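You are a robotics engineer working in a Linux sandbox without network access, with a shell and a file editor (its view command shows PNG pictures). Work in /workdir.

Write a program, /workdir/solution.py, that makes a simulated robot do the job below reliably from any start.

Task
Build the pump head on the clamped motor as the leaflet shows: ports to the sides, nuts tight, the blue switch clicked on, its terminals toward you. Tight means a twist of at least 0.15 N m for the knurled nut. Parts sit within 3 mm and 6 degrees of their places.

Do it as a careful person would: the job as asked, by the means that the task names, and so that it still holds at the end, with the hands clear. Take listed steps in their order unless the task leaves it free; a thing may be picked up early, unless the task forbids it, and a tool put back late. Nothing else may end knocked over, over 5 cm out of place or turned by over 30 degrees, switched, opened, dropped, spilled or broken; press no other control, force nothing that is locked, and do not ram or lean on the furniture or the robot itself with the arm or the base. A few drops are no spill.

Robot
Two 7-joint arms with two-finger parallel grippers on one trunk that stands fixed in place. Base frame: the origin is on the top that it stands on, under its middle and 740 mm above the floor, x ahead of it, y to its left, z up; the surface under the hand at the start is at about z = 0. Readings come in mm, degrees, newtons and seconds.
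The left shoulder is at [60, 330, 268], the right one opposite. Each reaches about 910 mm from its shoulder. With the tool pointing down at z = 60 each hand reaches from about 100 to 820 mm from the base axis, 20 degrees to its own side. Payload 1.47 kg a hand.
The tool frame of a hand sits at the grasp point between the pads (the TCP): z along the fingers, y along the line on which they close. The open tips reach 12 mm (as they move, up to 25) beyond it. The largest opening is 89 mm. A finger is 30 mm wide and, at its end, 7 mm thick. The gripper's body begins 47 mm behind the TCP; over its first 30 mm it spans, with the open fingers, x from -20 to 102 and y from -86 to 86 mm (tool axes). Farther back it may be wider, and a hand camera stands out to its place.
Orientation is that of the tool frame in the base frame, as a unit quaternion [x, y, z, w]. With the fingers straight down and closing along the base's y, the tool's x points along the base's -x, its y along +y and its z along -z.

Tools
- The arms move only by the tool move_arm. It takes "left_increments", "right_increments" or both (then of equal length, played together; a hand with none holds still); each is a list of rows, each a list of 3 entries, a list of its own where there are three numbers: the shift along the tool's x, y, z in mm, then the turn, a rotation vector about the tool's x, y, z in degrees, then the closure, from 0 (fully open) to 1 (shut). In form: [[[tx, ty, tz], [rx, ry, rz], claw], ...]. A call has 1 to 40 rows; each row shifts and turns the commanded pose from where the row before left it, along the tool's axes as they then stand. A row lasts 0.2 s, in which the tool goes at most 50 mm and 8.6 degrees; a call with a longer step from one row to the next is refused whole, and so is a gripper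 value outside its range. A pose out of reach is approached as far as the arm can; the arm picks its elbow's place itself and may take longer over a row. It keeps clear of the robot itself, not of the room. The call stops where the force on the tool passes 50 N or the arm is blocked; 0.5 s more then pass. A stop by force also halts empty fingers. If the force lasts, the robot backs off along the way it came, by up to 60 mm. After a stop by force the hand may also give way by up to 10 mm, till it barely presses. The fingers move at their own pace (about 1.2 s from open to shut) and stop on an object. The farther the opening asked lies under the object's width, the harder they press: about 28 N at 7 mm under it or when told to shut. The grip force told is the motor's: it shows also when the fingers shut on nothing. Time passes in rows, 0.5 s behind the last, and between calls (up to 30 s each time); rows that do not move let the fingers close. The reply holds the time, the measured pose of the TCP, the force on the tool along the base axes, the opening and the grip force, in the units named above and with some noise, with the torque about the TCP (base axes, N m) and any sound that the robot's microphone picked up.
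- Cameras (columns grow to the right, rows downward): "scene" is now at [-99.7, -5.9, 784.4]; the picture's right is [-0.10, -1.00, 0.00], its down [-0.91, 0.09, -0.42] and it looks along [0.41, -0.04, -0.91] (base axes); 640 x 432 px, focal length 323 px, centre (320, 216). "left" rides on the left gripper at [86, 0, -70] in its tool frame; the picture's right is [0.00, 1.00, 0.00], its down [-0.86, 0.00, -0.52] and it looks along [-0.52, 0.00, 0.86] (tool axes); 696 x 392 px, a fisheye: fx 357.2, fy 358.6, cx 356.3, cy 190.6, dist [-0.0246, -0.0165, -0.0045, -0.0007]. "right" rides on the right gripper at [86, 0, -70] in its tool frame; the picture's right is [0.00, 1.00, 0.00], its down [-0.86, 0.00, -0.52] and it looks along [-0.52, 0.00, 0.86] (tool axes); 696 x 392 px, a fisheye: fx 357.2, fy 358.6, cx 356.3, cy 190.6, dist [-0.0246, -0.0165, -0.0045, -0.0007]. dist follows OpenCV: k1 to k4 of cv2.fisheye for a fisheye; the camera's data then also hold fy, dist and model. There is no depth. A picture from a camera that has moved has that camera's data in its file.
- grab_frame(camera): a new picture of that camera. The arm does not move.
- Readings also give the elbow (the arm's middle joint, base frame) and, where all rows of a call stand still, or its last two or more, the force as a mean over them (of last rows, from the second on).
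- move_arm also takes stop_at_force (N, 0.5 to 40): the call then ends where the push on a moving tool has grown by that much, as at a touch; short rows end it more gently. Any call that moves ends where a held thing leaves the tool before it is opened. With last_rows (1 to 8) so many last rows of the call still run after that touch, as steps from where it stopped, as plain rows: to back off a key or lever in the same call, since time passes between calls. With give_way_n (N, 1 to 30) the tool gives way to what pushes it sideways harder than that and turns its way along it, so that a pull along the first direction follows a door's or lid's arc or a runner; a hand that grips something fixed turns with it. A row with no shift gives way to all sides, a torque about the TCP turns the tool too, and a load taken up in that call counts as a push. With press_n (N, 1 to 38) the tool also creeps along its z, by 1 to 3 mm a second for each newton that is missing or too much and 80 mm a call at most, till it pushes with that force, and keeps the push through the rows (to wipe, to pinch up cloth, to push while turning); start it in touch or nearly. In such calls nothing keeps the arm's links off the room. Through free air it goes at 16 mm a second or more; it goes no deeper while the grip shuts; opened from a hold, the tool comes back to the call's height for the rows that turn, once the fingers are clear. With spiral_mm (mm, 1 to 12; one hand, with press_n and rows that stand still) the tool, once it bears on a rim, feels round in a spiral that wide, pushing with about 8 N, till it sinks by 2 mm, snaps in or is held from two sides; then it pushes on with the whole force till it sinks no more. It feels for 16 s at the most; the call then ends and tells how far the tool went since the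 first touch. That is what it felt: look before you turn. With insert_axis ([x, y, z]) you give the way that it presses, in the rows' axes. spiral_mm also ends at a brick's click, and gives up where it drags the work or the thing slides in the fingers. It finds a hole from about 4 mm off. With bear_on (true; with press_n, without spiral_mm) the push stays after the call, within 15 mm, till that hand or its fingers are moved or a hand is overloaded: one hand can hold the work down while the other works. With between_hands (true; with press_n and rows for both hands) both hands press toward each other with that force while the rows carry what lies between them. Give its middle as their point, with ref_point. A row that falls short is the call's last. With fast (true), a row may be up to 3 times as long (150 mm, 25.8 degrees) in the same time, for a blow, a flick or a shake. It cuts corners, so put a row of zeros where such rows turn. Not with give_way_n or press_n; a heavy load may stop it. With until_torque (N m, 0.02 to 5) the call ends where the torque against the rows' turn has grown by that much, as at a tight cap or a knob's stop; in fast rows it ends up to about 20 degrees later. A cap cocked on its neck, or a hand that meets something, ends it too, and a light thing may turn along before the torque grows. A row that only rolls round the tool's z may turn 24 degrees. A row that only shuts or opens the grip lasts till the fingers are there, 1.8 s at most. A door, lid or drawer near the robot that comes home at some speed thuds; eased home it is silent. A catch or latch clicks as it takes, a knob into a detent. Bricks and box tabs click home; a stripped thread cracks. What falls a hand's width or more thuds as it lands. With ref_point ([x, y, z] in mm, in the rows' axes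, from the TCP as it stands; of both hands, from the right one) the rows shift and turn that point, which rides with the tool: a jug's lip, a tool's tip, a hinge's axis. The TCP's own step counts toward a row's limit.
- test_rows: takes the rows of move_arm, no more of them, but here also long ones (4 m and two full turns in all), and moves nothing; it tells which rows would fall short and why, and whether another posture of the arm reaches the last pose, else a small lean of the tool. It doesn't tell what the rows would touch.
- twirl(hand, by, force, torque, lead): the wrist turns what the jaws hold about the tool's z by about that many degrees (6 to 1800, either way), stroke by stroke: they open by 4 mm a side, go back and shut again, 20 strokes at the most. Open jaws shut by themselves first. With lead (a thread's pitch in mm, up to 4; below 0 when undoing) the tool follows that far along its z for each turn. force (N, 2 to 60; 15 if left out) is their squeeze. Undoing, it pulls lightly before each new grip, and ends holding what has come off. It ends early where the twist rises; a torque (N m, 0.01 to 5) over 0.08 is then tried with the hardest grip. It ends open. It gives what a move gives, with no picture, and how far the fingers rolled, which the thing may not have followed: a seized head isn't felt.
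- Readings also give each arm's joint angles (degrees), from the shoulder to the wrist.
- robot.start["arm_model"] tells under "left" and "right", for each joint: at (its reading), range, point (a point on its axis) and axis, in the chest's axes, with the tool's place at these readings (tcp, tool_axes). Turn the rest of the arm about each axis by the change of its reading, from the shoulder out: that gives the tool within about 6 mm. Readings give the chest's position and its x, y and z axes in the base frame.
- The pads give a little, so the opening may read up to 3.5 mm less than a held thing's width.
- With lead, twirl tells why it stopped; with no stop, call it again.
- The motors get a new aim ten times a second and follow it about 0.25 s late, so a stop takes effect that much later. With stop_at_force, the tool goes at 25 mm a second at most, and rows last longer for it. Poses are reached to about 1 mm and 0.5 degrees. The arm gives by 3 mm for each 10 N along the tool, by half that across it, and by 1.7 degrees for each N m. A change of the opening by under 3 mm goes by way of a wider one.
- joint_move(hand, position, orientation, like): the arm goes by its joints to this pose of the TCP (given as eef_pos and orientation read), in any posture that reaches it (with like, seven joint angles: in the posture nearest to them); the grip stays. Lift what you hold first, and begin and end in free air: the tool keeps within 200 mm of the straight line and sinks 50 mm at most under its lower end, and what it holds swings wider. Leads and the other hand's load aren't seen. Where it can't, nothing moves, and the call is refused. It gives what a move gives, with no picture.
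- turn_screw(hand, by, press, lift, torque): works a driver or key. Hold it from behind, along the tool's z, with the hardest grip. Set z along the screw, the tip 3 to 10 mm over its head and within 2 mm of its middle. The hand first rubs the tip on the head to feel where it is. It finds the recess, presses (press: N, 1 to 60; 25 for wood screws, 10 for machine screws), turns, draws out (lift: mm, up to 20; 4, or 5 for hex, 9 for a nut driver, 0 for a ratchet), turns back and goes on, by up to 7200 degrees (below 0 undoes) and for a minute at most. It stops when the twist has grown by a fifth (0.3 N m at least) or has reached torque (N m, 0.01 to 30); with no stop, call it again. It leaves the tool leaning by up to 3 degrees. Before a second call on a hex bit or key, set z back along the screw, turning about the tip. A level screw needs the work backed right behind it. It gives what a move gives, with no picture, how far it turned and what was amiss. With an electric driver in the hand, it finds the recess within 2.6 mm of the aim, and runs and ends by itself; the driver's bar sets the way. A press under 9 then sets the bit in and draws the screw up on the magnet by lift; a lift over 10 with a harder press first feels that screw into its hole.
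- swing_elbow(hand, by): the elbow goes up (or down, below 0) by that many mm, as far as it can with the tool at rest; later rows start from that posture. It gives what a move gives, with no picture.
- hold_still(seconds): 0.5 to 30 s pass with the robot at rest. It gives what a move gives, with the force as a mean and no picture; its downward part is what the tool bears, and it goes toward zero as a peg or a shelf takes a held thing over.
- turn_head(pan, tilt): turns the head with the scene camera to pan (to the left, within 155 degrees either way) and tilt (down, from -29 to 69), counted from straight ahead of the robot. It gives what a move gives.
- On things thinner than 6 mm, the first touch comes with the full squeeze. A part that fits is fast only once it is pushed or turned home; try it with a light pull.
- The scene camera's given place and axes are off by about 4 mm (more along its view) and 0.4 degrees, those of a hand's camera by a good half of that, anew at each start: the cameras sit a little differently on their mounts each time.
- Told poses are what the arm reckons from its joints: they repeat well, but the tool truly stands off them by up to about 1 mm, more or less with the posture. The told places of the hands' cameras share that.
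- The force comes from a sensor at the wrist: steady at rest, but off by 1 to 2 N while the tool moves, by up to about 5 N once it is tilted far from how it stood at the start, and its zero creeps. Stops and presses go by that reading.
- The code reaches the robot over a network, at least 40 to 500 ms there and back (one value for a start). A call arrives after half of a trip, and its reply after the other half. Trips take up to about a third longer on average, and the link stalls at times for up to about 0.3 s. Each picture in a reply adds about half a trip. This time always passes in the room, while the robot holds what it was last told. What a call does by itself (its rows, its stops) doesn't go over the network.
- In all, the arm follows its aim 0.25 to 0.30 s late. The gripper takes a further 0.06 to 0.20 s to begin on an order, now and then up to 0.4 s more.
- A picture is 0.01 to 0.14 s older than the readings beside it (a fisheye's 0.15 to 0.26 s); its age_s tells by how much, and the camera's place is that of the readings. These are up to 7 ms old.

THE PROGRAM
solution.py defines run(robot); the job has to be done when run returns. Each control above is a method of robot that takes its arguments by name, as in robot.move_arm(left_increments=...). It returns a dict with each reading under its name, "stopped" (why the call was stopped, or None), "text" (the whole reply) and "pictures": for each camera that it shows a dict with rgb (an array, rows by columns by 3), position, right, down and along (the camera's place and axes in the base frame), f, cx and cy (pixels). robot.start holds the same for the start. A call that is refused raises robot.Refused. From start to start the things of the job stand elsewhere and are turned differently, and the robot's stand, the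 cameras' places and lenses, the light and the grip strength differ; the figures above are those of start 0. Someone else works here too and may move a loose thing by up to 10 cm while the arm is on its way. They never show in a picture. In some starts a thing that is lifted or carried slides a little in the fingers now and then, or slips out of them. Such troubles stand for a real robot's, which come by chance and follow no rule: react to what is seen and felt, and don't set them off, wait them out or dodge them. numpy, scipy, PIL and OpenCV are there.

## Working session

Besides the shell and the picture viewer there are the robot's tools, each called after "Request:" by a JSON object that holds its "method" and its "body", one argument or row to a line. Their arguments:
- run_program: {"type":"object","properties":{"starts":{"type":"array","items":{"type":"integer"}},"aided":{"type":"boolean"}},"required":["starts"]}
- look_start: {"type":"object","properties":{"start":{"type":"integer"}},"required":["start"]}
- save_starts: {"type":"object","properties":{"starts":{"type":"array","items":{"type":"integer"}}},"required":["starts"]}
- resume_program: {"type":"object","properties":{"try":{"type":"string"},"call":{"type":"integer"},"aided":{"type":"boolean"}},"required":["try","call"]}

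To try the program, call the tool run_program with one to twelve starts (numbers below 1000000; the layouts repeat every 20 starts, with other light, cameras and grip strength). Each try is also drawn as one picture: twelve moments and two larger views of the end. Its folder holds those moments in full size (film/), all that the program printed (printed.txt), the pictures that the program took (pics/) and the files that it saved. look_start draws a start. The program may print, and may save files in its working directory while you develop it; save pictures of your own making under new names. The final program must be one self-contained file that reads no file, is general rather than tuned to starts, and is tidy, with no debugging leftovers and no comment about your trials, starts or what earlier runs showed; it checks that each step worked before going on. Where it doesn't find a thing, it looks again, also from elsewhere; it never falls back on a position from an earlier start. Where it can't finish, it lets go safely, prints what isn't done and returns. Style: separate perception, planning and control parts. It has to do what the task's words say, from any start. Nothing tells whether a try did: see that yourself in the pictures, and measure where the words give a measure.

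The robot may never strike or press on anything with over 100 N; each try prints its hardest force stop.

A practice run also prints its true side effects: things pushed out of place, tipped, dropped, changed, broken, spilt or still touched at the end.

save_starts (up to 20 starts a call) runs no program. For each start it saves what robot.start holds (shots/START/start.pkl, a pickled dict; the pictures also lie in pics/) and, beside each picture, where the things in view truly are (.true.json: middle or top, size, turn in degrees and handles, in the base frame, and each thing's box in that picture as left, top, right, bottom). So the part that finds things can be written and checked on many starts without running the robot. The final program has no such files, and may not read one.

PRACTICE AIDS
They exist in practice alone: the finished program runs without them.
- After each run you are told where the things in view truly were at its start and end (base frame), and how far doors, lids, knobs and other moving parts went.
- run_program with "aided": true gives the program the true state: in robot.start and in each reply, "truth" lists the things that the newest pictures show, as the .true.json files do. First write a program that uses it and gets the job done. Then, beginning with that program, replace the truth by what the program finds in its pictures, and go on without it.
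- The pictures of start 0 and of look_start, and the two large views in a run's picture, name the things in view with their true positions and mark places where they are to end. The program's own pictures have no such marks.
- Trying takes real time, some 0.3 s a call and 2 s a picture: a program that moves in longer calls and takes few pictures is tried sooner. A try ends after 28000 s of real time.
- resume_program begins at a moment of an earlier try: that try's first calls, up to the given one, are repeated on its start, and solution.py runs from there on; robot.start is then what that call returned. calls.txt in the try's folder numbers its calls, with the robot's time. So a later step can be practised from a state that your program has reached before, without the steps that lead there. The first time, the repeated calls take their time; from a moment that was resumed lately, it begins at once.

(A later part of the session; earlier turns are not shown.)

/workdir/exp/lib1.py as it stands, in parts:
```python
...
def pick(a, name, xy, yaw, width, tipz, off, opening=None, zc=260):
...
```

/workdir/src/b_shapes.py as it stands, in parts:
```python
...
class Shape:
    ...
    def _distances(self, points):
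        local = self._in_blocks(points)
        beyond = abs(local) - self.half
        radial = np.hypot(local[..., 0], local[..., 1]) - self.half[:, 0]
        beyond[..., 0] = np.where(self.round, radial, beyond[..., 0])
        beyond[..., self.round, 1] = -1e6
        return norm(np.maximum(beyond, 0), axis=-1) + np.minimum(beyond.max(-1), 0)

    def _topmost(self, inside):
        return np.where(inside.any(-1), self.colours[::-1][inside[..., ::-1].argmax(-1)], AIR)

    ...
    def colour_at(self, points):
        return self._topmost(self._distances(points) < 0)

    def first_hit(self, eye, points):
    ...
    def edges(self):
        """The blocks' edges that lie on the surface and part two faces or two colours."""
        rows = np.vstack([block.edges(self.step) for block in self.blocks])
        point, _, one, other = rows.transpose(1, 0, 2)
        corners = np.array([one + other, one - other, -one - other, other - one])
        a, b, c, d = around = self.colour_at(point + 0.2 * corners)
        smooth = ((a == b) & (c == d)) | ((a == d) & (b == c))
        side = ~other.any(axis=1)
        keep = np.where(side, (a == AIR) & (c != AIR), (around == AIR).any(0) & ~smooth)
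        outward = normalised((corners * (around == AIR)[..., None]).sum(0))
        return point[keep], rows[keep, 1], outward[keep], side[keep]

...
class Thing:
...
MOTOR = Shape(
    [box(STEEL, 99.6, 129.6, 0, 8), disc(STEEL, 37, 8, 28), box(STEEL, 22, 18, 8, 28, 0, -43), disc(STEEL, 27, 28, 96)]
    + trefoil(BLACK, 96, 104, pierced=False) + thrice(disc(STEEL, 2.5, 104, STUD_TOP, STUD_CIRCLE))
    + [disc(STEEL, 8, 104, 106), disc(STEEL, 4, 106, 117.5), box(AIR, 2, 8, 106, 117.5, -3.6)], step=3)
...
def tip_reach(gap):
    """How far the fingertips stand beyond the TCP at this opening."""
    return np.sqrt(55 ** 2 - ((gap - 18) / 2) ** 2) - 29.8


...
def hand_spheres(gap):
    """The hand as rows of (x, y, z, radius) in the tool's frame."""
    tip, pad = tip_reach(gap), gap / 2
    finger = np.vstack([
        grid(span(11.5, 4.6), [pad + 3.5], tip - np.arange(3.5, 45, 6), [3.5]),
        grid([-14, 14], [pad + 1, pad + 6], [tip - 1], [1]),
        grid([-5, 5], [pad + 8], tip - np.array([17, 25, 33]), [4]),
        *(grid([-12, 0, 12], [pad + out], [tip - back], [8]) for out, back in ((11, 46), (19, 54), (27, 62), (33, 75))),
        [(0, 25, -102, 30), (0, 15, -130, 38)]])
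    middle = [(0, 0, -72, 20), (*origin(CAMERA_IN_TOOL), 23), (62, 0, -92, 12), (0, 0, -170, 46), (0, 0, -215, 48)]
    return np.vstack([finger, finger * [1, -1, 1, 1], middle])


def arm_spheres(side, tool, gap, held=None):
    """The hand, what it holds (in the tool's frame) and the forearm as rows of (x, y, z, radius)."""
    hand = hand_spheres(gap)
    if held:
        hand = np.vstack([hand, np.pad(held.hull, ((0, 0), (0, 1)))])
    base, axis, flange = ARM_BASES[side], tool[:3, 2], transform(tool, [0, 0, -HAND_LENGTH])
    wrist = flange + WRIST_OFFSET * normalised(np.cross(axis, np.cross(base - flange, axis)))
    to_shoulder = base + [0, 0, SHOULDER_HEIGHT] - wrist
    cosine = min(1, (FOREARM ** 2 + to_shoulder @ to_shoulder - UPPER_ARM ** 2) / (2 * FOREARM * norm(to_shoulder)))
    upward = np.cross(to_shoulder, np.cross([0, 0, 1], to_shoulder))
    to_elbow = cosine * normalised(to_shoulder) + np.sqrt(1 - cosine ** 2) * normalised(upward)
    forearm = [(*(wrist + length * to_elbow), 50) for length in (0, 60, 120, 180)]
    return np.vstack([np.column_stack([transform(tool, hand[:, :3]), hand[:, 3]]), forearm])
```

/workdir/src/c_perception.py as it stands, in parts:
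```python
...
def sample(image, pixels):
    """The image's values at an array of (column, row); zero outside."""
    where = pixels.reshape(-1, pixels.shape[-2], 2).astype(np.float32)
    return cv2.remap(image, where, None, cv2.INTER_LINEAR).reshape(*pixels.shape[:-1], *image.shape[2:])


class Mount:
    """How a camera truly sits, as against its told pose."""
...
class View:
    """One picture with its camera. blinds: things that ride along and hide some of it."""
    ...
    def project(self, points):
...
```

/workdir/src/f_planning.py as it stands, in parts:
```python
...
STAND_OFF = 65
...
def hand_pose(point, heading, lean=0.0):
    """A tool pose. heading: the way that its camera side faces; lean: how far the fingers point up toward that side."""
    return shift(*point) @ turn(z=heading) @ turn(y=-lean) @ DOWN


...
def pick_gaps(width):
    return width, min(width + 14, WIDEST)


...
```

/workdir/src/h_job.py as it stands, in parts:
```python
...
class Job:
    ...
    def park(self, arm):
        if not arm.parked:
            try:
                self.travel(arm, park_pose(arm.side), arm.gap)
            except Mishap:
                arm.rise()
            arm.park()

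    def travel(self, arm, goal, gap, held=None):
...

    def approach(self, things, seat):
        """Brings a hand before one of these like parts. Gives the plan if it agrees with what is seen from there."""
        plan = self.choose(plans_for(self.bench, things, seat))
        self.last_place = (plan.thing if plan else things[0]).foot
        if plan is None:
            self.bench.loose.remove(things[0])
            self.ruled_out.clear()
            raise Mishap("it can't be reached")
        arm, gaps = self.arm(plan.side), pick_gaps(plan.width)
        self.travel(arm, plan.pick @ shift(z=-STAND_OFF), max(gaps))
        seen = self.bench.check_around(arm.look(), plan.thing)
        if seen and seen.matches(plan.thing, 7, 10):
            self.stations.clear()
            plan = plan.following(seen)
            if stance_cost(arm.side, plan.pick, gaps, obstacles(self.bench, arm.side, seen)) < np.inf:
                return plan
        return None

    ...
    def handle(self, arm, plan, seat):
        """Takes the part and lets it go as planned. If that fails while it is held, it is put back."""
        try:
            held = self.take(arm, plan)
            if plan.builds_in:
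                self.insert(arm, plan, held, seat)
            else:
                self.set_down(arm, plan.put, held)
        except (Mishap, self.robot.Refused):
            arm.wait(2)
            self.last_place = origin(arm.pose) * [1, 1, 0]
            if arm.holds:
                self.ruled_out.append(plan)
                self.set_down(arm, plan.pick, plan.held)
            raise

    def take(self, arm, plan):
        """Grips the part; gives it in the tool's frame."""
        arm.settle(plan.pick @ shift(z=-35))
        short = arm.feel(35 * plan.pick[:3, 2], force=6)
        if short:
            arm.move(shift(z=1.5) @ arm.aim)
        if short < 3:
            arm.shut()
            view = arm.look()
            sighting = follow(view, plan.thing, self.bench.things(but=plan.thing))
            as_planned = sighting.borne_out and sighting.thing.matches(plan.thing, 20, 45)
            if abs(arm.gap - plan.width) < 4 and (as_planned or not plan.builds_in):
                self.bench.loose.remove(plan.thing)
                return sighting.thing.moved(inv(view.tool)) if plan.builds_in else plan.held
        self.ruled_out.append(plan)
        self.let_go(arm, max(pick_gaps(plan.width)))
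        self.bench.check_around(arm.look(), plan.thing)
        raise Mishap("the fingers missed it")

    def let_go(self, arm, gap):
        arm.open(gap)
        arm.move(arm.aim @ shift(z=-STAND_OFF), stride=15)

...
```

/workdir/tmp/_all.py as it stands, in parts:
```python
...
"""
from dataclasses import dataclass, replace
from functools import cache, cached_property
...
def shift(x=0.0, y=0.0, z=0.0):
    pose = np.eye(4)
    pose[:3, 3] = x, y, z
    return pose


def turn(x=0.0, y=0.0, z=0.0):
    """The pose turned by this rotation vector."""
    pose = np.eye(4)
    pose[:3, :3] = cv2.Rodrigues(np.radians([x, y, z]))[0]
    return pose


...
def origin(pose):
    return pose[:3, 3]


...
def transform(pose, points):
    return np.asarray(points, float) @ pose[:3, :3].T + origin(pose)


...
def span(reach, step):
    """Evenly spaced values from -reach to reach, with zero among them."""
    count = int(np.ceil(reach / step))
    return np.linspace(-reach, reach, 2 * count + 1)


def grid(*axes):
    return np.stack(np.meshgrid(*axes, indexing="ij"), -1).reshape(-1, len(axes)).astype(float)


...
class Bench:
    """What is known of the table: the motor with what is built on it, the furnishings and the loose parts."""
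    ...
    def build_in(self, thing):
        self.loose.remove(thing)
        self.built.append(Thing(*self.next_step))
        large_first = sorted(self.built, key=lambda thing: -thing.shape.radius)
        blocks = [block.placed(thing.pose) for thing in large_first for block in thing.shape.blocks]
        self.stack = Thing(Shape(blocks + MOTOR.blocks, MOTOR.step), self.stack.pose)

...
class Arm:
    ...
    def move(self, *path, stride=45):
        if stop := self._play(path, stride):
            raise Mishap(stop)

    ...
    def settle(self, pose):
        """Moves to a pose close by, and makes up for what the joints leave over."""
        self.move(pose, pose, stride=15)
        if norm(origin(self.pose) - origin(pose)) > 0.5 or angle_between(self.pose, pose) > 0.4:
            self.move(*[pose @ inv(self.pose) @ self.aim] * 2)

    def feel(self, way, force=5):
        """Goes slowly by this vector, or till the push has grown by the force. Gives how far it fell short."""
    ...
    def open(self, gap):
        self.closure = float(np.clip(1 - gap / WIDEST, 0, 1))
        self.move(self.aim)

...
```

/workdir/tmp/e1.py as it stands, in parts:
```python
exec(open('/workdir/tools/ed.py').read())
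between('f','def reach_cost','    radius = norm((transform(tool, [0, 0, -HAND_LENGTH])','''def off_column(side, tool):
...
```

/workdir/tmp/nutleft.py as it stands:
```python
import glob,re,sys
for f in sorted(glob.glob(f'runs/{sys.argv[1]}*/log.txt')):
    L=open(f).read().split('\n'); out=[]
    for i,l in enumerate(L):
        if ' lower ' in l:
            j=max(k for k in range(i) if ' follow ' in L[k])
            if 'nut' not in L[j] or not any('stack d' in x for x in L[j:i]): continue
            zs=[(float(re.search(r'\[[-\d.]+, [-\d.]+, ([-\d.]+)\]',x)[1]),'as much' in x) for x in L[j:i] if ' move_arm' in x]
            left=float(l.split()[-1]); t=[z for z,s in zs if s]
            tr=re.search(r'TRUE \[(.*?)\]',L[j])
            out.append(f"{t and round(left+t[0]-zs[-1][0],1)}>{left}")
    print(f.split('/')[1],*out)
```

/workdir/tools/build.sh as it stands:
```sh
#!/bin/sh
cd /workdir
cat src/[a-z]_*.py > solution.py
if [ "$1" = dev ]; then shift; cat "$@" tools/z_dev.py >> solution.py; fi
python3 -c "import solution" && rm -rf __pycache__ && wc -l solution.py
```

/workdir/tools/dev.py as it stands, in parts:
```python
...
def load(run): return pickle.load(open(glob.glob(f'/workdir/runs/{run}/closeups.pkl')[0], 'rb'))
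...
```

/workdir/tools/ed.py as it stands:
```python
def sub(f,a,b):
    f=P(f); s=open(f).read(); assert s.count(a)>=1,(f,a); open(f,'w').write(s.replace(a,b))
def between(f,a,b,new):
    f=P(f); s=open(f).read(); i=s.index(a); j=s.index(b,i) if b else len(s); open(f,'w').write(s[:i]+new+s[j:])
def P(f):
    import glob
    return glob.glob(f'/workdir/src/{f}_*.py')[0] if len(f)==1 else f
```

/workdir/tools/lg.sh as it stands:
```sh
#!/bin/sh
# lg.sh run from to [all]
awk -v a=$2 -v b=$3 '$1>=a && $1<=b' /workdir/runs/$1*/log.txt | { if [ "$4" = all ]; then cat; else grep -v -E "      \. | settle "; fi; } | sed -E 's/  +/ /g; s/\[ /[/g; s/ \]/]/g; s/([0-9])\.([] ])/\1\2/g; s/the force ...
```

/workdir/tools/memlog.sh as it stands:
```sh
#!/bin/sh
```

View /workdir/tmp/a.png

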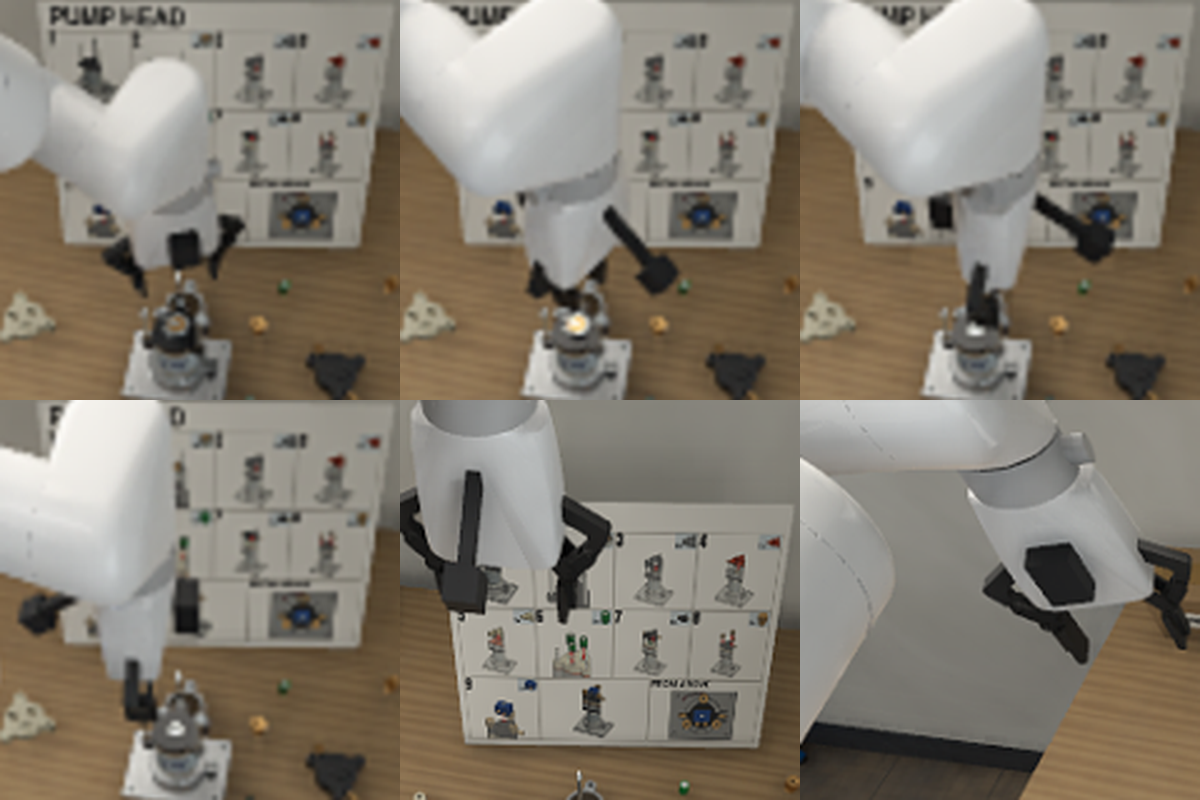

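```bash
cd /workdir; cat > tmp/x_hand.py <<'EOF'

def dev_main(robot):
    import pickle
    job = Job(robot); shots = []
    for a in job.arms.values(): a.park()
    arm = job.arms['left']
    robot.turn_head(pan=0, tilt=10)
    for heading, gap in ((0, 88), (-90, 88), (-180, 88), (-180, 20), (-90, 20), (-135, 50), (90, 88)):
        pose = hand_pose([250, 0, 600], heading)
        try:
            arm.reading = robot.joint_move(hand='left', position=origin(pose).tolist(), orientation=Rotation.from_matrix(pose[:3, :3]).as_quat().tolist())
        except robot.Refused as e:
            print(e); continue
        arm.aim = arm.pose; arm.open(gap)
        shots.append((robot.grab_frame(camera='scene')['pictures']['scene'], arm.pose, arm.gap))
    pickle.dump(shots, open('hand.pkl', 'wb'))
EOF
tools/build.sh dev tmp/x_hand.py
```

```text
1872 solution.py
```

Request:
{"method": "run_program", "body": {
  "starts": [39],
  "aided": true
}}

```text
start 39: the program ran to its end; ended at 11 s after 10 calls; force stops 0; side effects: none; picture: runs/024_start39/film.png
truly, at the start (base frame, mm): cam bearing middle [187.0, 128.0, 6.0], turned -45.0 degrees; drive housing middle [382.0, 99.0, 12.0], turned 146.0 degrees; pump diaphragm middle [110.0, 197.0, 6.0], turned -87.0 degrees; valve plate middle [349.0, 321.0, 6.0], turned -65.0 degrees; check valve middle [264.0, 2.0, 9.0], turned -36.0 degrees; check valve middle [446.0, -23.0, 9.0], turned -23.0 degrees; check valve middle [365.0, -310.0, 9.0], turned 39.0 degrees; head cover middle [328.0, -109.0, 12.0], turned -143.0 degrees; knurled nut middle [235.0, -248.0, 11.0], turned -23.0 degrees; knurled nut middle [472.0, -169.0, 11.0], turned -123.0 degrees; knurled nut middle [376.0, 5.0, 11.0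], turned -3.0 degrees; pressure switch middle [358.0, -235.0, 13.0], turned 134.0 degrees; leaflet middle [600.0, 101.0, 133.0], turned -82.0 degrees
truly, at the end (base frame, mm): cam bearing middle [187.0, 128.0, 6.0], turned -45.0 degrees; drive housing middle [382.0, 99.0, 12.0], turned 146.0 degrees; pump diaphragm middle [110.0, 197.0, 6.0], turned -87.0 degrees; valve plate middle [349.0, 321.0, 6.0], turned -65.0 degrees; check valve middle [264.0, 2.0, 9.0], turned -36.0 degrees; check valve middle [446.0, -23.0, 9.0], turned -23.0 degrees; check valve middle [365.0, -310.0, 9.0], turned 39.0 degrees; head cover middle [328.0, -109.0, 12.0], turned -143.0 degrees; knurled nut middle [235.0, -248.0, 11.0], turned -23.0 degrees; knurled nut middle [472.0, -169.0, 11.0], turned -123.0 degrees; knurled nut middle [376.0, 5.0, 11.0], turned -3.0 degrees; pressure switch middle [358.0, -235.0, 13.0], turned 134.0 degrees
it found no way there; nothing moved
it found no way there; nothing moved
it found no way there; nothing moved
it found no way there; nothing moved
it found no way there; nothing moved
it found no way there; nothing moved
it found no way there; nothing moved
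```

```bash
cd /workdir; cat > tmp/x_hand.py <<'EOF'

def dev_main(robot):
    import pickle
    job = Job(robot); shots = []
    for a in job.arms.values(): a.park()
    arm = job.arms['left']
    robot.turn_head(pan=10, tilt=25)
    for twist, gap in ((0, 88), (90, 88), (90, 20), (45, 50), (0, 20), (-90, 20), (-135, 50), (-180, 20), (-180, 88)):
        pose = hand_pose([230, 60, 500], 10, -25) @ turn(z=-twist)
        try:
            arm.move(pose)
        except Mishap as e:
            print(e)
        arm.open(gap); arm.move(arm.aim)
        shots.append((robot.grab_frame(camera='scene')['pictures']['scene'], arm.pose, arm.gap))
    pickle.dump(shots, open('hand.pkl', 'wb'))
EOF
tools/build.sh dev tmp/x_hand.py
```

```text
1872 solution.py
```

Request:
{"method": "run_program", "body": {
  "starts": [39],
  "aided": true
}}

```text
start 39: the program ran to its end; ended at 51 s after 39 calls; force stops 0; side effects: none; picture: runs/025_start39/film.png
truly, at the start (base frame, mm): cam bearing middle [187.0, 128.0, 6.0], turned -45.0 degrees; drive housing middle [382.0, 99.0, 12.0], turned 146.0 degrees; pump diaphragm middle [110.0, 197.0, 6.0], turned -87.0 degrees; valve plate middle [349.0, 321.0, 6.0], turned -65.0 degrees; check valve middle [264.0, 2.0, 9.0], turned -36.0 degrees; check valve middle [446.0, -23.0, 9.0], turned -23.0 degrees; check valve middle [365.0, -310.0, 9.0], turned 39.0 degrees; head cover middle [328.0, -109.0, 12.0], turned -143.0 degrees; knurled nut middle [235.0, -248.0, 11.0], turned -23.0 degrees; knurled nut middle [472.0, -169.0, 11.0], turned -123.0 degrees; knurled nut middle [376.0, 5.0, 11.0], turned -3.0 degrees; pressure switch middle [358.0, -235.0, 13.0], turned 134.0 degrees; leaflet middle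 [600.0, 101.0, 133.0], turned -82.0 degrees
truly, at the end (base frame, mm): cam bearing middle [187.0, 128.0, 6.0], turned -45.0 degrees; drive housing middle [382.0, 99.0, 12.0], turned 146.0 degrees; pump diaphragm middle [110.0, 197.0, 6.0], turned -87.0 degrees; valve plate middle [349.0, 321.0, 6.0], turned -65.0 degrees; check valve middle [264.0, 2.0, 9.0], turned -36.0 degrees; check valve middle [446.0, -23.0, 9.0], turned -23.0 degrees; check valve middle [365.0, -310.0, 9.0], turned 39.0 degrees; head cover middle [328.0, -109.0, 12.0], turned -143.0 degrees; knurled nut middle [235.0, -248.0, 11.0], turned -23.0 degrees; knurled nut middle [472.0, -169.0, 11.0], turned -123.0 degrees; knurled nut middle [376.0, 5.0, 11.0], turned -3.0 degrees; pressure switch middle [358.0, -235.0, 13.0], turned 134.0 degrees
```

```bash
cd /workdir; cat > tmp/hand1.py <<'EOF'
import glob,pickle,sys
exec(''.join(open(f).read() for f in sorted(glob.glob('src/[a-h]_*.py'))))
shots=pickle.load(open(glob.glob('runs/025*/hand.pkl')[0],'rb'))
def ortho(i,ax,off=0,S=2):
    pic,T,gap=shots[i]; v=View(pic,Mount())
    us=np.arange(-120,120,1/S); zs=np.arange(-270,40,1/S)
    P=np.zeros((len(zs),len(us),3)); P[...,ax]=us; P[...,2]=zs[:,None]; P[...,1-ax]=off
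    im=sample((255*(pic['rgb']/255.)**0.6).astype(np.uint8),v.project(transform(T,P))).copy()
    for u in range(-100,101,20): cv2.line(im,((u+120)*S,0),((u+120)*S,8),(255,0,0),1); cv2.putText(im,str(u),((u+120)*S-10,20),0,0.35,(255,0,0))
    for z in range(-260,40,20): cv2.line(im,(0,(z+270)*S),(8,(z+270)*S),(255,0,0),1); cv2.putText(im,str(z),(10,(z+270)*S+4),0,0.35,(255,0,0))
    for u in range(-100,101,20):
        for z in range(-240,40,20): im[(z+270)*S,(u+120)*S]=(255,255,0)
    for s in hand_spheres(gap):
        if s[3]>5: cv2.circle(im,(int((s[ax]+120)*S),int((s[2]+270)*S)),int(s[3]*S),(0,255,0),1)
    print(i,gap,transform(inv(T),v.eye).round())
    return im
from PIL import Image
Image.fromarray(np.hstack([ortho(*eval(a)) for a in sys.argv[1:]])).save('tmp/a.png')
EOF
python3 tmp/hand1.py 1,0 5,0 0,1,-50
```

```text
1 89 [   8. -417. -180.]
5 20 [  -8.  417. -179.]
0 89 [-417.   -7. -179.]
```

View /workdir/tmp/a.png

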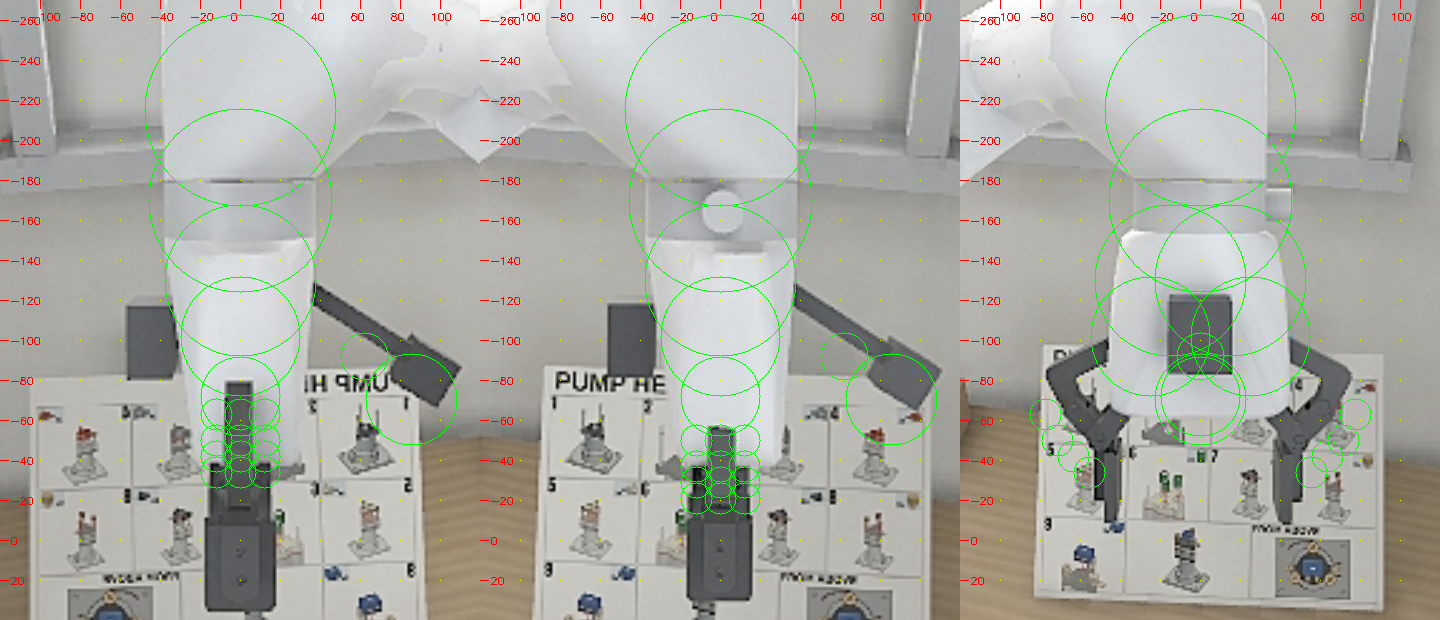

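```bash
cd /workdir; python3 tmp/hand1.py 0,1,0 4,1,0 8,1,0
```

```text
0 89 [-417.   -7. -179.]
4 20 [-417.   -6. -179.]
8 88 [ 417.    9. -180.]
```

View /workdir/tmp/a.png

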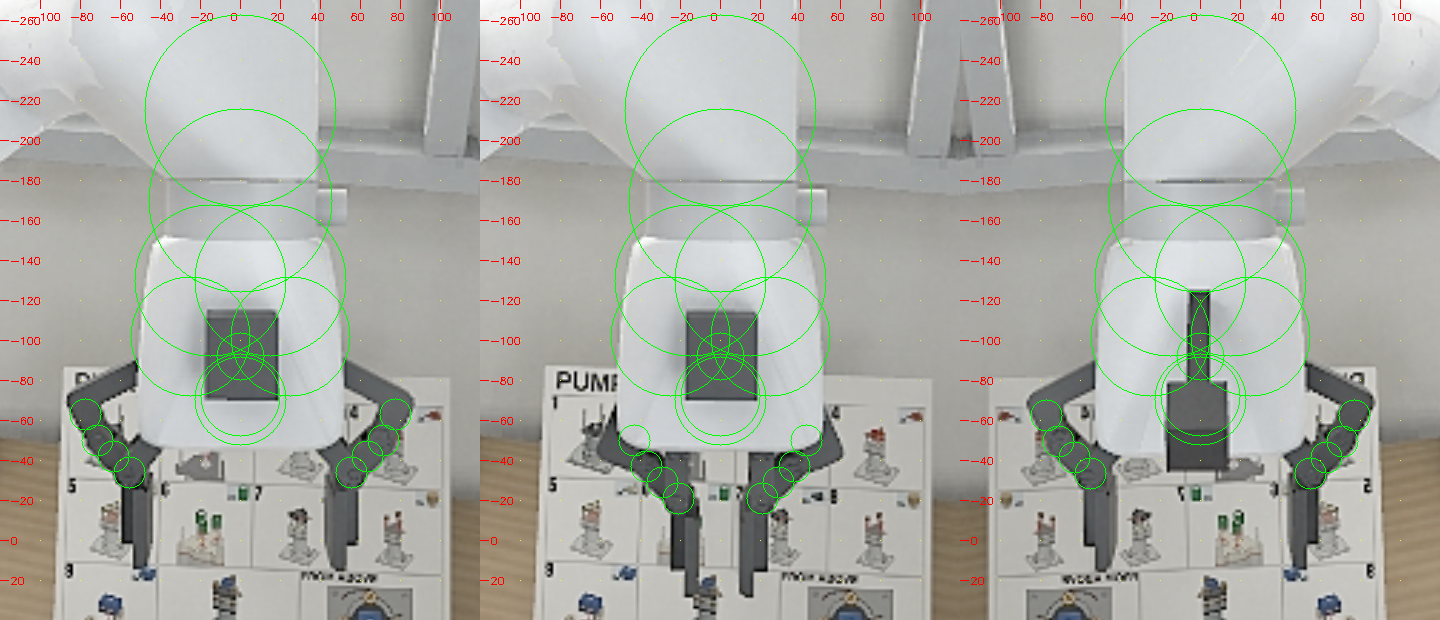

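```bash
cd /workdir; cat > tmp/e2.py <<'EOF'
exec(open('/workdir/tools/ed.py').read())
between('b','    tip, pad = tip_reach(gap), gap / 2\n','def arm_spheres','''    tip, pad, splay = tip_reach(gap), gap / 2, np.arcsin((gap - 18) / 110)
    one_side = np.vstack([
        grid(span(11.5, 4.6), [pad + 3.5], tip - np.arange(3.5, 45, 6), [3.5]),
        grid([-14, 14], [pad + 1, pad + 6], [tip - 1], [1]),
        grid([-5, 5], [pad + 8], tip - np.array([17, 25, 33]), [4]),
        *(grid([-9, 9], [pad + out], [tip - back], [8.5]) for out, back in ((11, 46), (19, 54), (27, 62))),
        [(0, 35 + length * np.sin(splay + bend), length * np.cos(splay + bend) - 93, 10)
         for length, bend in ((49, 0.33), (35, 0.45))],
        grid([-10, 10], [8, 25, 41], [-63], [13]),
        grid([-49, -37], [8], [-92, -112], [13]),
        [(0, 28, -80, 26), (0, 25, -102, 30), (0, 15, -130, 38), (0, 44, -167, 13)]])
    camera = [(92, 0, -84, 24), (68, 0, -102, 10), (52, 0, -113, 10)]
    return np.vstack([one_side, one_side * [1, -1, 1, 1], camera, [(0, 0, -170, 46), (0, 0, -215, 48)]])


''')
sub('a','from dataclasses import','from contextlib import contextmanager\nfrom dataclasses import')
sub('h','''            arm.open(gap)
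        arm.move(*path)
''','''            arm.open(gap)
        arm.move(*path[:-1])
        arm.move(goal, stride=15)
''')
sub('h','''    def approach(self, things, seat):''','''    @contextmanager
    def on_trial(self, plan):
        """Rules the plan out if something goes wrong meanwhile."""
        self.ruled_out.append(plan)
        yield
        self.ruled_out.pop()

    def approach(self, things, seat):''')
sub('h','''        self.travel(arm, plan.pick @ shift(z=-STAND_OFF), max(gaps))
''','''        with self.on_trial(plan):
            self.travel(arm, plan.pick @ shift(z=-STAND_OFF), max(gaps))
''')
sub('h','''            held = self.take(arm, plan)
''','''            with self.on_trial(plan):
                held = self.take(arm, plan)
''')
sub('h','''        self.ruled_out.append(plan)
        self.let_go(arm, max(pick_gaps(plan.width)))
''','''        self.let_go(arm, max(pick_gaps(plan.width)))
''')
sub('h','''        arm.settle(plan.pick @ shift(z=-35))
        short = arm.feel(35 * plan.pick[:3, 2], force=6)
''','''        arm.settle(plan.pick @ shift(z=-STAND_OFF))
        short = arm.feel(STAND_OFF * plan.pick[:3, 2], force=6)
''')
EOF
python3 tmp/e2.py; python3 tmp/hand1.py 1,0 0,1,0 4,1,0; sed -n 1,60p tools/t_plan.py
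```

```text
1 89 [   8. -417. -180.]
0 89 [-417.   -7. -179.]
4 20 [-417.   -6. -179.]
import sys; sys.path.insert(0,'/workdir/tools')
from dev import *
import json
from multiprocessing import Pool
def layout(n):
    fn=f'/workdir/tmp/layout{n}.pkl'
    if not os.path.exists(fn):
        st=pickle.load(open(f'/workdir/shots/{n}/start.pkl','rb')); V=[View(p,Mount()) for p in st['pictures'].values()]
        T={}
        for f in glob.glob(f'/workdir/shots/{n}/**/*.true.json',recursive=True):
            j=json.load(open(f)); j=j['things'] if isinstance(j,dict) else j
            for t in j: T[t['name'],*t['centre']]=t
        M=find_motor(V); m=np.round(origin(M.pose)/50)*50
        pickle.dump((m,list(T.values())),open(fn,'wb'))
    m,T=pickle.load(open(fn,'rb'))
    lf=[t for t in T if t['name']=='leaflet']
    L=shift(*lf[0]['centre'][:2])@turn(z=lf[0]['yaw']+90)@shift(-94) if lf else shift(*m)@shift(205)
    b=Bench(Thing(MOTOR,shift(*m)),[Thing(LEAFLET,L),Thing(CARTONS[0],shift(*m)@shift(390,480)),Thing(CARTONS[1],shift(*m)@shift(400,-500))])
    b.loose=[true_thing(t) for t in T if t['name'] in NAMES]
    return b
def desc(p): 
    a,b=to_polar(p.side,p.pick),to_polar(p.side,p.put); return f"{p.side[0]}{'' if p.builds_in else ' REGRASP'} {a[[0,3,5]].round().astype(int)}>{b[[0,3,5]].round().astype(int)}"
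def one(n):
    b=layout(n); out=[f'== {n} {origin(b.stack.pose)} {len(b.loose)}']; t00=time.time()
    for side in ARM_BASES:
        th=obstacles(b,side); out[0]+=f' views {sum(reach_cost(side,p)<np.inf and clearance(arm_spheres(side,p,WIDEST),th,15)>=15 for p in motor_poses(side,b))}'
    for part in LEAFLET_ORDER:
        for seat in part.seats:
            for k in range(3):
                th=b.lying_about(part)
                if not th: break
                t0=time.time(); p=next(plans_for(b,th,seat),None); t1=time.time()
                if p is None: out.append(f'   {part.name} NO PLAN {th[0].middle} {t1-t0:.0f}s'); b.loose.remove(th[0]); break
                ob=obstacles(b,p.side,p.thing); r1=route(p.side,park_pose(p.side),p.pick@shift(z=-STAND_OFF),(89,max(pick_gaps(p.width))),ob); r2=route(p.side,p.pick,shift(z=STAND_OFF)@p.put,[p.width]*2,ob,p.held)
                if not r1 or not r2 or not p.builds_in or t1-t0>4 or len(sys.argv)>1: out.append(f'   {part.name} {p.thing.middle.round()} {desc(p)} {t1-t0:.1f}s routes {r1 and len(r1)} {r2 and len(r2)} {time.time()-t1:.1f}s')
                b.loose.remove(p.thing)
                if p.builds_in: break
                t=p.held.moved(p.put); b.loose.append(t.moved(shift(z=-t.foot[2])))
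            b.loose.append(None); b.build_in(None)
    out[0]+=f' {time.time()-t00:.0f}s'
    return '\n'.join(out)
if __name__=='__main__':
    for o in Pool(2).imap(one,[int(a) for a in sys.argv[1:]] or range(20)): print(o,flush=True)
```

View /workdir/tmp/a.png

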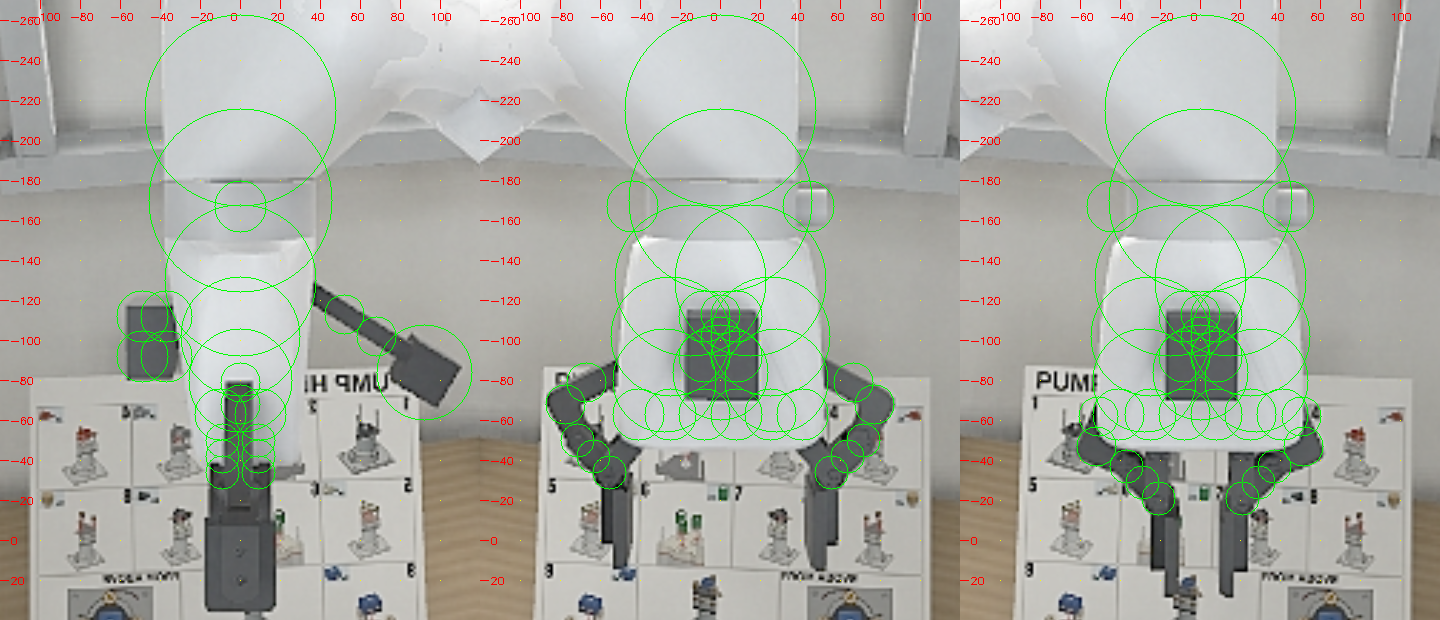

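```bash
cd /workdir; tools/build.sh dev; OMP_NUM_THREADS=1 timeout 560 python3 tools/t_plan.py 2>&1 | cut -c1-160
```

```text
1870 solution.py
== 0 [200.   0.   0.] 12 views 7 views 7 22s
   cam bearing [101. -18.   6.] r REGRASP [ 313 -119   10]>[331 -79  10] 2.1s routes 20 11 0.2s
   diaphragm [167. 273.   6.] l REGRASP [120  16  20]>[273  79  20] 0.9s routes 11 24 0.0s
   head cover [ 194. -208.   12.] l REGRASP [543 147   5]>[274  78   5] 1.9s routes 29 22 0.2s
   knurled nut [ 237. -356.   10.] r REGRASP [182  20  10]>[281  79  10] 2.2s routes 10 15 0.0s
== 1 [300. 150.   0.] 12 views 6 views 7 20s
   drive housing [216. 282.  12.] l REGRASP [153   6  15]>[371  81  15] 0.7s routes 10 22 0.1s
   knurled nut [  75. -207.   10.] r REGRASP [129 -40  20]>[331 -79  20] 3.0s routes 20 14 0.0s
== 2 [300. 150.   0.] 12 views 6 views 7 17s
   diaphragm [148. 474.   6.] l REGRASP [172   3  10]>[288  80  10] 0.8s routes 10 16 0.0s
== 3 [300. -50.   0.] 12 views 7 views 7 18s
   cam bearing [185. 308.   6.] l REGRASP [123 -20  20]>[279 -81  20] 0.4s routes 13 16 0.0s
   knurled nut [ 190. -382.   10.] r REGRASP [144 -23  15]>[281 -79  15] 2.7s routes 9 14 0.0s
== 4 [250. 150.   0.] 12 views 6 views 6 18s
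   diaphragm [ 56. 217.   6.] l REGRASP [119 -29  25]>[288 -80  25] 0.9s routes 25 25 0.5s
   knurled nut [  32. -130.   10.] l [461 109   0]>[288 114   0] 1.4s routes None 16 0.3s
== 5 [300. -50.   0.] 12 views 7 views 7 17s
   check valve [ 184. -312.    9.] r REGRASP [120   0  20]>[279 -81  20] 1.5s routes 10 20 0.0s
== 6 [300.  50.   0.] 12 views 7 views 7 18s
   drive housing [237. 316.  12.] l REGRASP [171  -8  10]>[271 -81  10] 0.8s routes 10 12 0.0s
== 7 [300. -50.   0.] 12 views 7 views 7 17s
== 8 [250. 150.   0.] 12 views 6 views 6 19s
   drive housing [247. 298.  12.] l REGRASP [197 122  -5]>[287  80  -5] 0.7s routes 17 9 0.0s
   head cover [125.  10.  12.] l REGRASP [334  86  10]>[287  81  10] 1.8s routes 21 19 0.5s
== 9 [300. -50.   0.] 12 views 7 views 7 20s
   check valve [  38. -227.    9.] r REGRASP [106   1  25]>[280  80  25] 2.3s routes 24 27 0.3s
   check valve [ 189. -434.    9.] r REGRASP [159  24  15]>[279  81  15] 1.6s routes 8 17 0.0s
   knurled nut [ 208. -293.   10.] r REGRASP [156  35  15]>[281  79  15] 2.5s routes 15 8 0.0s
== 10 [ 300. -150.    0.] 12 views 7 views 6 20s
== 11 [300.  50.   0.] 12 views 7 views 7 20s
   diaphragm [208. 342.   6.] l REGRASP [149 -23  15]>[273 -79  15] 0.9s routes 11 16 0.0s
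   valve plate [124. 220.   6.] l REGRASP [121 -14  25]>[272 -81  25] 1.1s routes 20 19 0.1s
== 12 [300.  50.   0.] 12 views 7 views 7 19s
   cam bearing [219.  27.   6.] l REGRASP [ 340 -121    0]>[281 -79   0] 0.4s routes 30 19 0.3s
   diaphragm [ 92. 170.   6.] l REGRASP [167   9  10]>[288  80  10] 0.9s routes 19 27 0.1s
   check valve [ 203. -324.    9.] r REGRASP [138  15  20]>[329  81  20] 1.7s routes 11 16 0.0s
== 13 [300.  -0.   0.] 12 views 7 views 7 19s
   drive housing [106. 195.  12.] l REGRASP [136  23  20]>[272  81  20] 0.8s routes 18 24 0.1s
   check valve [ 241. -314.    9.] r REGRASP [175 -28  15]>[279 -81  15] 1.8s routes 8 10 0.0s
   knurled nut [ 158. -359.   10.] r REGRASP [106 -12  25]>[281 -79  25] 2.3s routes 9 21 0.0s
== 14 [300.  50.   0.] 12 views 7 views 7 18s
   diaphragm [149. 180.   6.] l REGRASP [182  55  10]>[288  80  10] 0.8s routes 16 12 0.0s
   knurled nut [ 139. -266.   10.] r REGRASP [106  17  25]>[281  79  25] 2.5s routes 18 17 0.0s
== 15 [ 250. -100.    0.] 12 views 7 views 6 21s
   cam bearing [122. 215.   6.] l REGRASP [127 -23  20]>[279 -81  20] 0.4s routes 20 15 0.1s
   knurled nut [  78. -432.   10.] r REGRASP [108   8  25]>[281  79  25] 2.8s routes 16 25 0.0s
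   knurled nut [  77. -225.   10.] r REGRASP [110  17  25]>[281  79  25] 2.9s routes 23 22 0.7s
== 16 [300.  50.   0.] 12 views 7 views 7 18s
   valve plate [214. 328.   6.] l REGRASP [147  -5  15]>[286 -82  15] 1.1s routes 9 18 0.0s
   check valve [  92. -184.    9.] r REGRASP [142  13  15]>[279  81  15] 1.8s routes 20 19 0.1s
== 17 [300.  -0.   0.] 12 views 7 views 7 16s
   head cover [ 194. -421.   12.] r REGRASP [150  31  15]>[271  81  15] 1.4s routes 9 12 0.0s
== 18 [300.  50.   0.] 12 views 7 views 7 18s
   head cover [ 189. -430.   12.] r REGRASP [165 124 -15]>[289  79 -15] 1.3s routes 20 9 0.0s
   knurled nut [  99. -225.   10.] r REGRASP [116  26  25]>[281  79  25] 2.6s routes 23 22 0.0s
== 19 [300. 100.   0.] 12 views 7 views 7 18s
   diaphragm [102. 197.   6.] l REGRASP [146 -17  15]>[288 -79  15] 0.7s routes 20 21 0.2s
   knurled nut [ 235. -248.   10.] r REGRASP [ 194 -138   -5]>[280 -80  -5] 2.5s routes 17 17 0.0s
```

```bash
cd /workdir; grep -B3 MISHAP runs/023_start28/log.txt runs/023_start32/log.txt | cut -c1-260; grep END runs/023*/log.txt; python3 tmp/nutleft.py 023; grep -c REGRASP runs/023*/log.txt; sort -k3 -n tmp/mem.log | tail -2
```

```text
runs/023_start28/log.txt- 196  376.5       . move_arm 1 r [56.9, 146.0, 22.1] F [-0.1, -0.2, 0.1] gap 69.5 q [ 50  28  40 126 -32  36 166] 
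runs/023_start28/log.txt- 197  376.5  follow valve plate d [ 0.1 -0.7  1.2] r [-0.1  0.2  0.1] e 0.78 c 0.65 0.65 n 279 yaw 97.6 | TRUE [ 0.9 -0.6 -1.1] yaw -22.0 tilt 0 z 0.0
runs/023_start28/log.txt- 198  380.4       . move_arm 13 r [126.6, 152.8, 121.9] F [-0.1, 0.0, -0.4] gap 69.5 q [111  13 -30 122   9  48 120]  right hand out of reach, approached as far as the arm can: row 6 (row 6: the arm would meet the other arm; short by 3
runs/023_start28/log.txt: 198  380.4 MISHAP a pose was out of reach
--
runs/023_start32/log.txt- 113  175.3       . move_arm 1 r [226.3, 27.9, 127.2] F [-0.3, 0.4, -0.6] gap 44.0 q [  23   -8   42  141    8   44 -115] 
runs/023_start32/log.txt- 114  175.3  identify cam bearing [218.6  28.6   0. ] -> None
runs/023_start32/log.txt- 114  175.3  found cam bearing [149.5   8.6   0. ] yaw 109.2 tilt 0.0 | TRUE [ 0.5 -0.6  0. ] yaw 114.0 tilt 0 z 0.0
runs/023_start32/log.txt: 114  175.3 MISHAP the fingers missed it
runs/023_start10/log.txt: 469 1289.1 END real 1995 cpu 126 MB 1651
runs/023_start23/log.txt: 510 1320.7 END real 2047 cpu 142 MB 1679
runs/023_start27/log.txt: 478 1410.1 END real 2069 cpu 135 MB 1590
runs/023_start28/log.txt: 532 1414.3 END real 2115 cpu 136 MB 1618
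runs/023_start31/log.txt: 518 1316.4 END real 2107 cpu 140 MB 1591
runs/023_start32/log.txt: 524 1264.3 END real 2201 cpu 163 MB 1613
runs/023_start36/log.txt: 514 1244.0 END real 2081 cpu 142 MB 1640
runs/023_start37/log.txt: 493 1246.6 END real 2120 cpu 145 MB 1692
runs/023_start39/log.txt: 397  782.1 END real 941 cpu 124 MB 365
023_start10 5.0>3.7 4.1>3.6 3.8>1.3
023_start23 7.1>2.8 4.6>3.7 6.5>2.0
023_start27 7.4>2.5 4.7>3.6 7.0>1.4
023_start28 5.8>4.3 8.2>4.0 4.2>2.4
023_start31 3.8>1.9 5.0>4.2 6.9>2.0
023_start32 7.4>2.2 4.8>4.3 6.8>1.5
023_start36 7.2>4.8 4.8>3.3 4.1>3.0
023_start37 4.9>2.9 8.6>3.4 4.8>3.5
023_start39
runs/023_start10/log.txt:0
runs/023_start23/log.txt:2
runs/023_start27/log.txt:0
runs/023_start28/log.txt:2
runs/023_start31/log.txt:2
runs/023_start32/log.txt:2
runs/023_start36/log.txt:2
runs/023_start37/log.txt:1
runs/023_start39/log.txt:0
03:54:32 318 3668 0.13
03:54:52 315 3671 0.09
```

```bash
cd /workdir; cat > tmp/mem1.py <<'EOF'
import glob,pickle,sys,resource,time
exec(''.join(open(f).read() for f in sorted(glob.glob('src/[a-h]_*.py'))))
b=Bench(Thing(MOTOR,shift()),[])
for i in range(12):
    b.loose.append(None); b.build_in(None); t=time.time(); e=b.stack.shape.edges; b.stack.shape.hull
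    print(i,len(b.stack.shape.blocks),len(e[0]),round(time.time()-t,1),resource.getrusage(0).ru_maxrss//1000)
EOF
OMP_NUM_THREADS=1 python3 tmp/mem1.py | tail -3; W=220 tools/lg.sh 023_start28 185 235 | grep -E "PLAN|MISHAP|TEST|BUILT"
```

```text
9 110 13015 1.4 1373
10 114 13433 1.7 1460
11 119 13738 1.6 1534
 186 353.5 PLAN valve plate [59.6 156 6] tilt 0 right mount w 69.5 [476 90 22 -143 -0 -0] > [508 68 153 -98 -0 -0]
 198 380.4 MISHAP a pose was out of reach
 209 405.4 PLAN valve plate [58.3 156.2 6] tilt 0 right REGRASP w 69.5 [475 90 21 -143 -0 -0] > [424 49 21 -79 -0 -0]
 228 450.6 PLAN valve plate [334.4 -0.7 6] tilt 0 left mount w 69.5 [422 -50 22 -99 -0 -0] > [253 -43 153 -107 -0 -0]
```

```bash
cd /workdir; cat > tmp/e3.py <<'EOF'
exec(open('/workdir/tools/ed.py').read())
sub('b','''        return self._topmost(self._distances(points) < 0)
''','''        batches = np.array_split(points, len(points) // 1000 + 1)
        return np.concatenate([self._topmost(self._distances(batch) < 0) for batch in batches])
''')
sub('b','''        a, b, c, d = around = self.colour_at(point + 0.2 * corners)
''','''        a, b, c, d = around = np.array([self.colour_at(point + 0.2 * corner) for corner in corners])
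''')
EOF
python3 tmp/e3.py; grep -n colour_at src/*.py tools/*.py | cut -c1-140; OMP_NUM_THREADS=1 python3 tmp/mem1.py | tail -2;  W=220 tools/lg.sh 023_start28 184 210 all | cut -c1-200; grep "^ 198" runs/023_start28/log.txt | head -1
```

```text
src/b_shapes.py:98:    def colour_at(self, points):
src/b_shapes.py:125:        a, b, c, d = around = np.array([self.colour_at(point + 0.2 * corner) for corner in corners])
src/e_bench.py:43:        deck = column[self.stack.shape.colour_at(column) != AIR][-1, 2] + 0.5
10 114 13433 1.1 179
11 119 13738 1.2 182
 184 353.5 . joint_move l [332.9, 429.8, 319.9] F [-0.1, -0.2, 0.0] gap 75.9 
 186 353.5 PLAN valve plate [59.6 156 6] tilt 0 right mount w 69.5 [476 90 22 -143 -0 -0] > [508 68 153 -98 -0 -0]
 187 355.4 . mv 1 r [332.0, -429.3, 319.7] F [-0.2, -0.1, -0.1] gap 88.9 
 188 356.6 . mv 1 r [332.0, -429.3, 319.6] F [-0.1, -0.1, -0.1] gap 84.0 
 189 364.6 . mv 36 r [57.0, 145.0, 86.2] F [-0.2, -0.2, 0.0] gap 84.0 
 190 365.6 . mv 1 r [57.0, 145.0, 86.2] F [-0.1, -0.1, -0.1] gap 84.0 
 191 365.6 identify valve plate [59.6 156 0] -> [58.8 156.2 0] yaw 97.5 tilt 0.0 e 0.70 c 0.76 0.76 | TRUE [1 -0.2 0] yaw -22.0 tilt 0 z 0.0
 192 369.0 . mv 4 r [56.3, 144.6, 56.2] F [-0.2, -0.3, 0.1] gap 84.0 
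 193 370.2 . mv 2 r [57.0, 145.7, 56.1] F [-0.3, -0.2, -0.1] gap 84.0 
 193 370.2 settle [0 -0.2 -0.7] [-0.2 -0.1 0.2]
 194 373.4 . mv 12 6 r [56.9, 146.0, 22.1] F [0.0, 0.1, 0.0] gap 84.0 
 195 375.5 . mv 1 r [56.9, 146.0, 22.1] F [-0.2, 0.3, 0.4] gap 69.5 
 196 376.5 . mv 1 r [56.9, 146.0, 22.1] F [-0.1, -0.2, 0.1] gap 69.5 
 197 376.5 follow valve plate d [0.1 -0.7 1.2] r [-0.1 0.2 0.1] e 0.78 c 0.65 0.65 n 279 yaw 97.6 | TRUE [0.9 -0.6 -1.1] yaw -22.0 tilt 0 z 0.0
 198 380.4 . mv 13 r [126.6, 152.8, 121.9] F [-0.1, 0.0, -0.4] gap 69.5 right hand out of reach, approached as far as the arm can: row 6 (row 6: the arm would meet the other arm; short by 33.0 mm and 
 198 380.4 MISHAP a pose was out of reach
 199 383.2 . hold_still 2 l [332.8, 429.7, 319.8] F [0.2, 0.1, -0.1] gap 75.9 
 200 385.4 . mv 7 r [56.8, 146.2, 51.0] F [0.0, 0.1, -0.2] gap 69.5 
 201 388.4 . mv 11 5 r [56.5, 146.4, 22.3] F [-0.1, -0.6, 2.6] gap 69.5 
 202 389.8 . mv 1 r [56.5, 146.5, 21.2] F [-0.3, 0.0, 0.1] gap 84.5 
 203 391.6 . mv 5 r [56.9, 145.8, 85.8] F [-0.2, 0.0, 0.1] gap 84.5 
 204 392.7 . mv 1 r [56.7, 145.8, 85.6] F [-0.1, -0.1, -0.1] gap 84.5 
 205 392.7 found valve plate [58.3 156.2 0] yaw 97.8 tilt 0.0 | TRUE [1.5 -0.2 0] yaw -22.0 tilt 0 z 0.0
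 206 403.3 . mv 37 r [330.3, -430.1, 318.0] F [-0.1, -0.1, 0.0] gap 84.5 
 207 405.4 . joint_move r [332.9, -429.2, 319.7] F [0.0, -0.2, 0.1] gap 84.5 
 209 405.4 PLAN valve plate [58.3 156.2 6] tilt 0 right REGRASP w 69.5 [475 90 21 -143 -0 -0] > [424 49 21 -79 -0 -0]
 210 415.5 . mv 36 r [56.3, 144.7, 85.4] F [0.0, -0.4, 0.0] gap 84.5 
 198  380.4       . move_arm 13 r [126.6, 152.8, 121.9] F [-0.1, 0.0, -0.4] gap 69.5 q [111  13 -30 122   9  48 120]  right hand out of reach, approached as far as the arm can: row 6 (row 6: the arm would meet the other arm; short by 33.0 mm and 2.0 degrees)
```

```bash
cd /workdir; tools/build.sh dev; rm -rf tmp/src_026; cp -r src tmp/src_026; nohup tools/memlog.sh 250 >/dev/null 2>&1 &
```

```text
1871 solution.py
```

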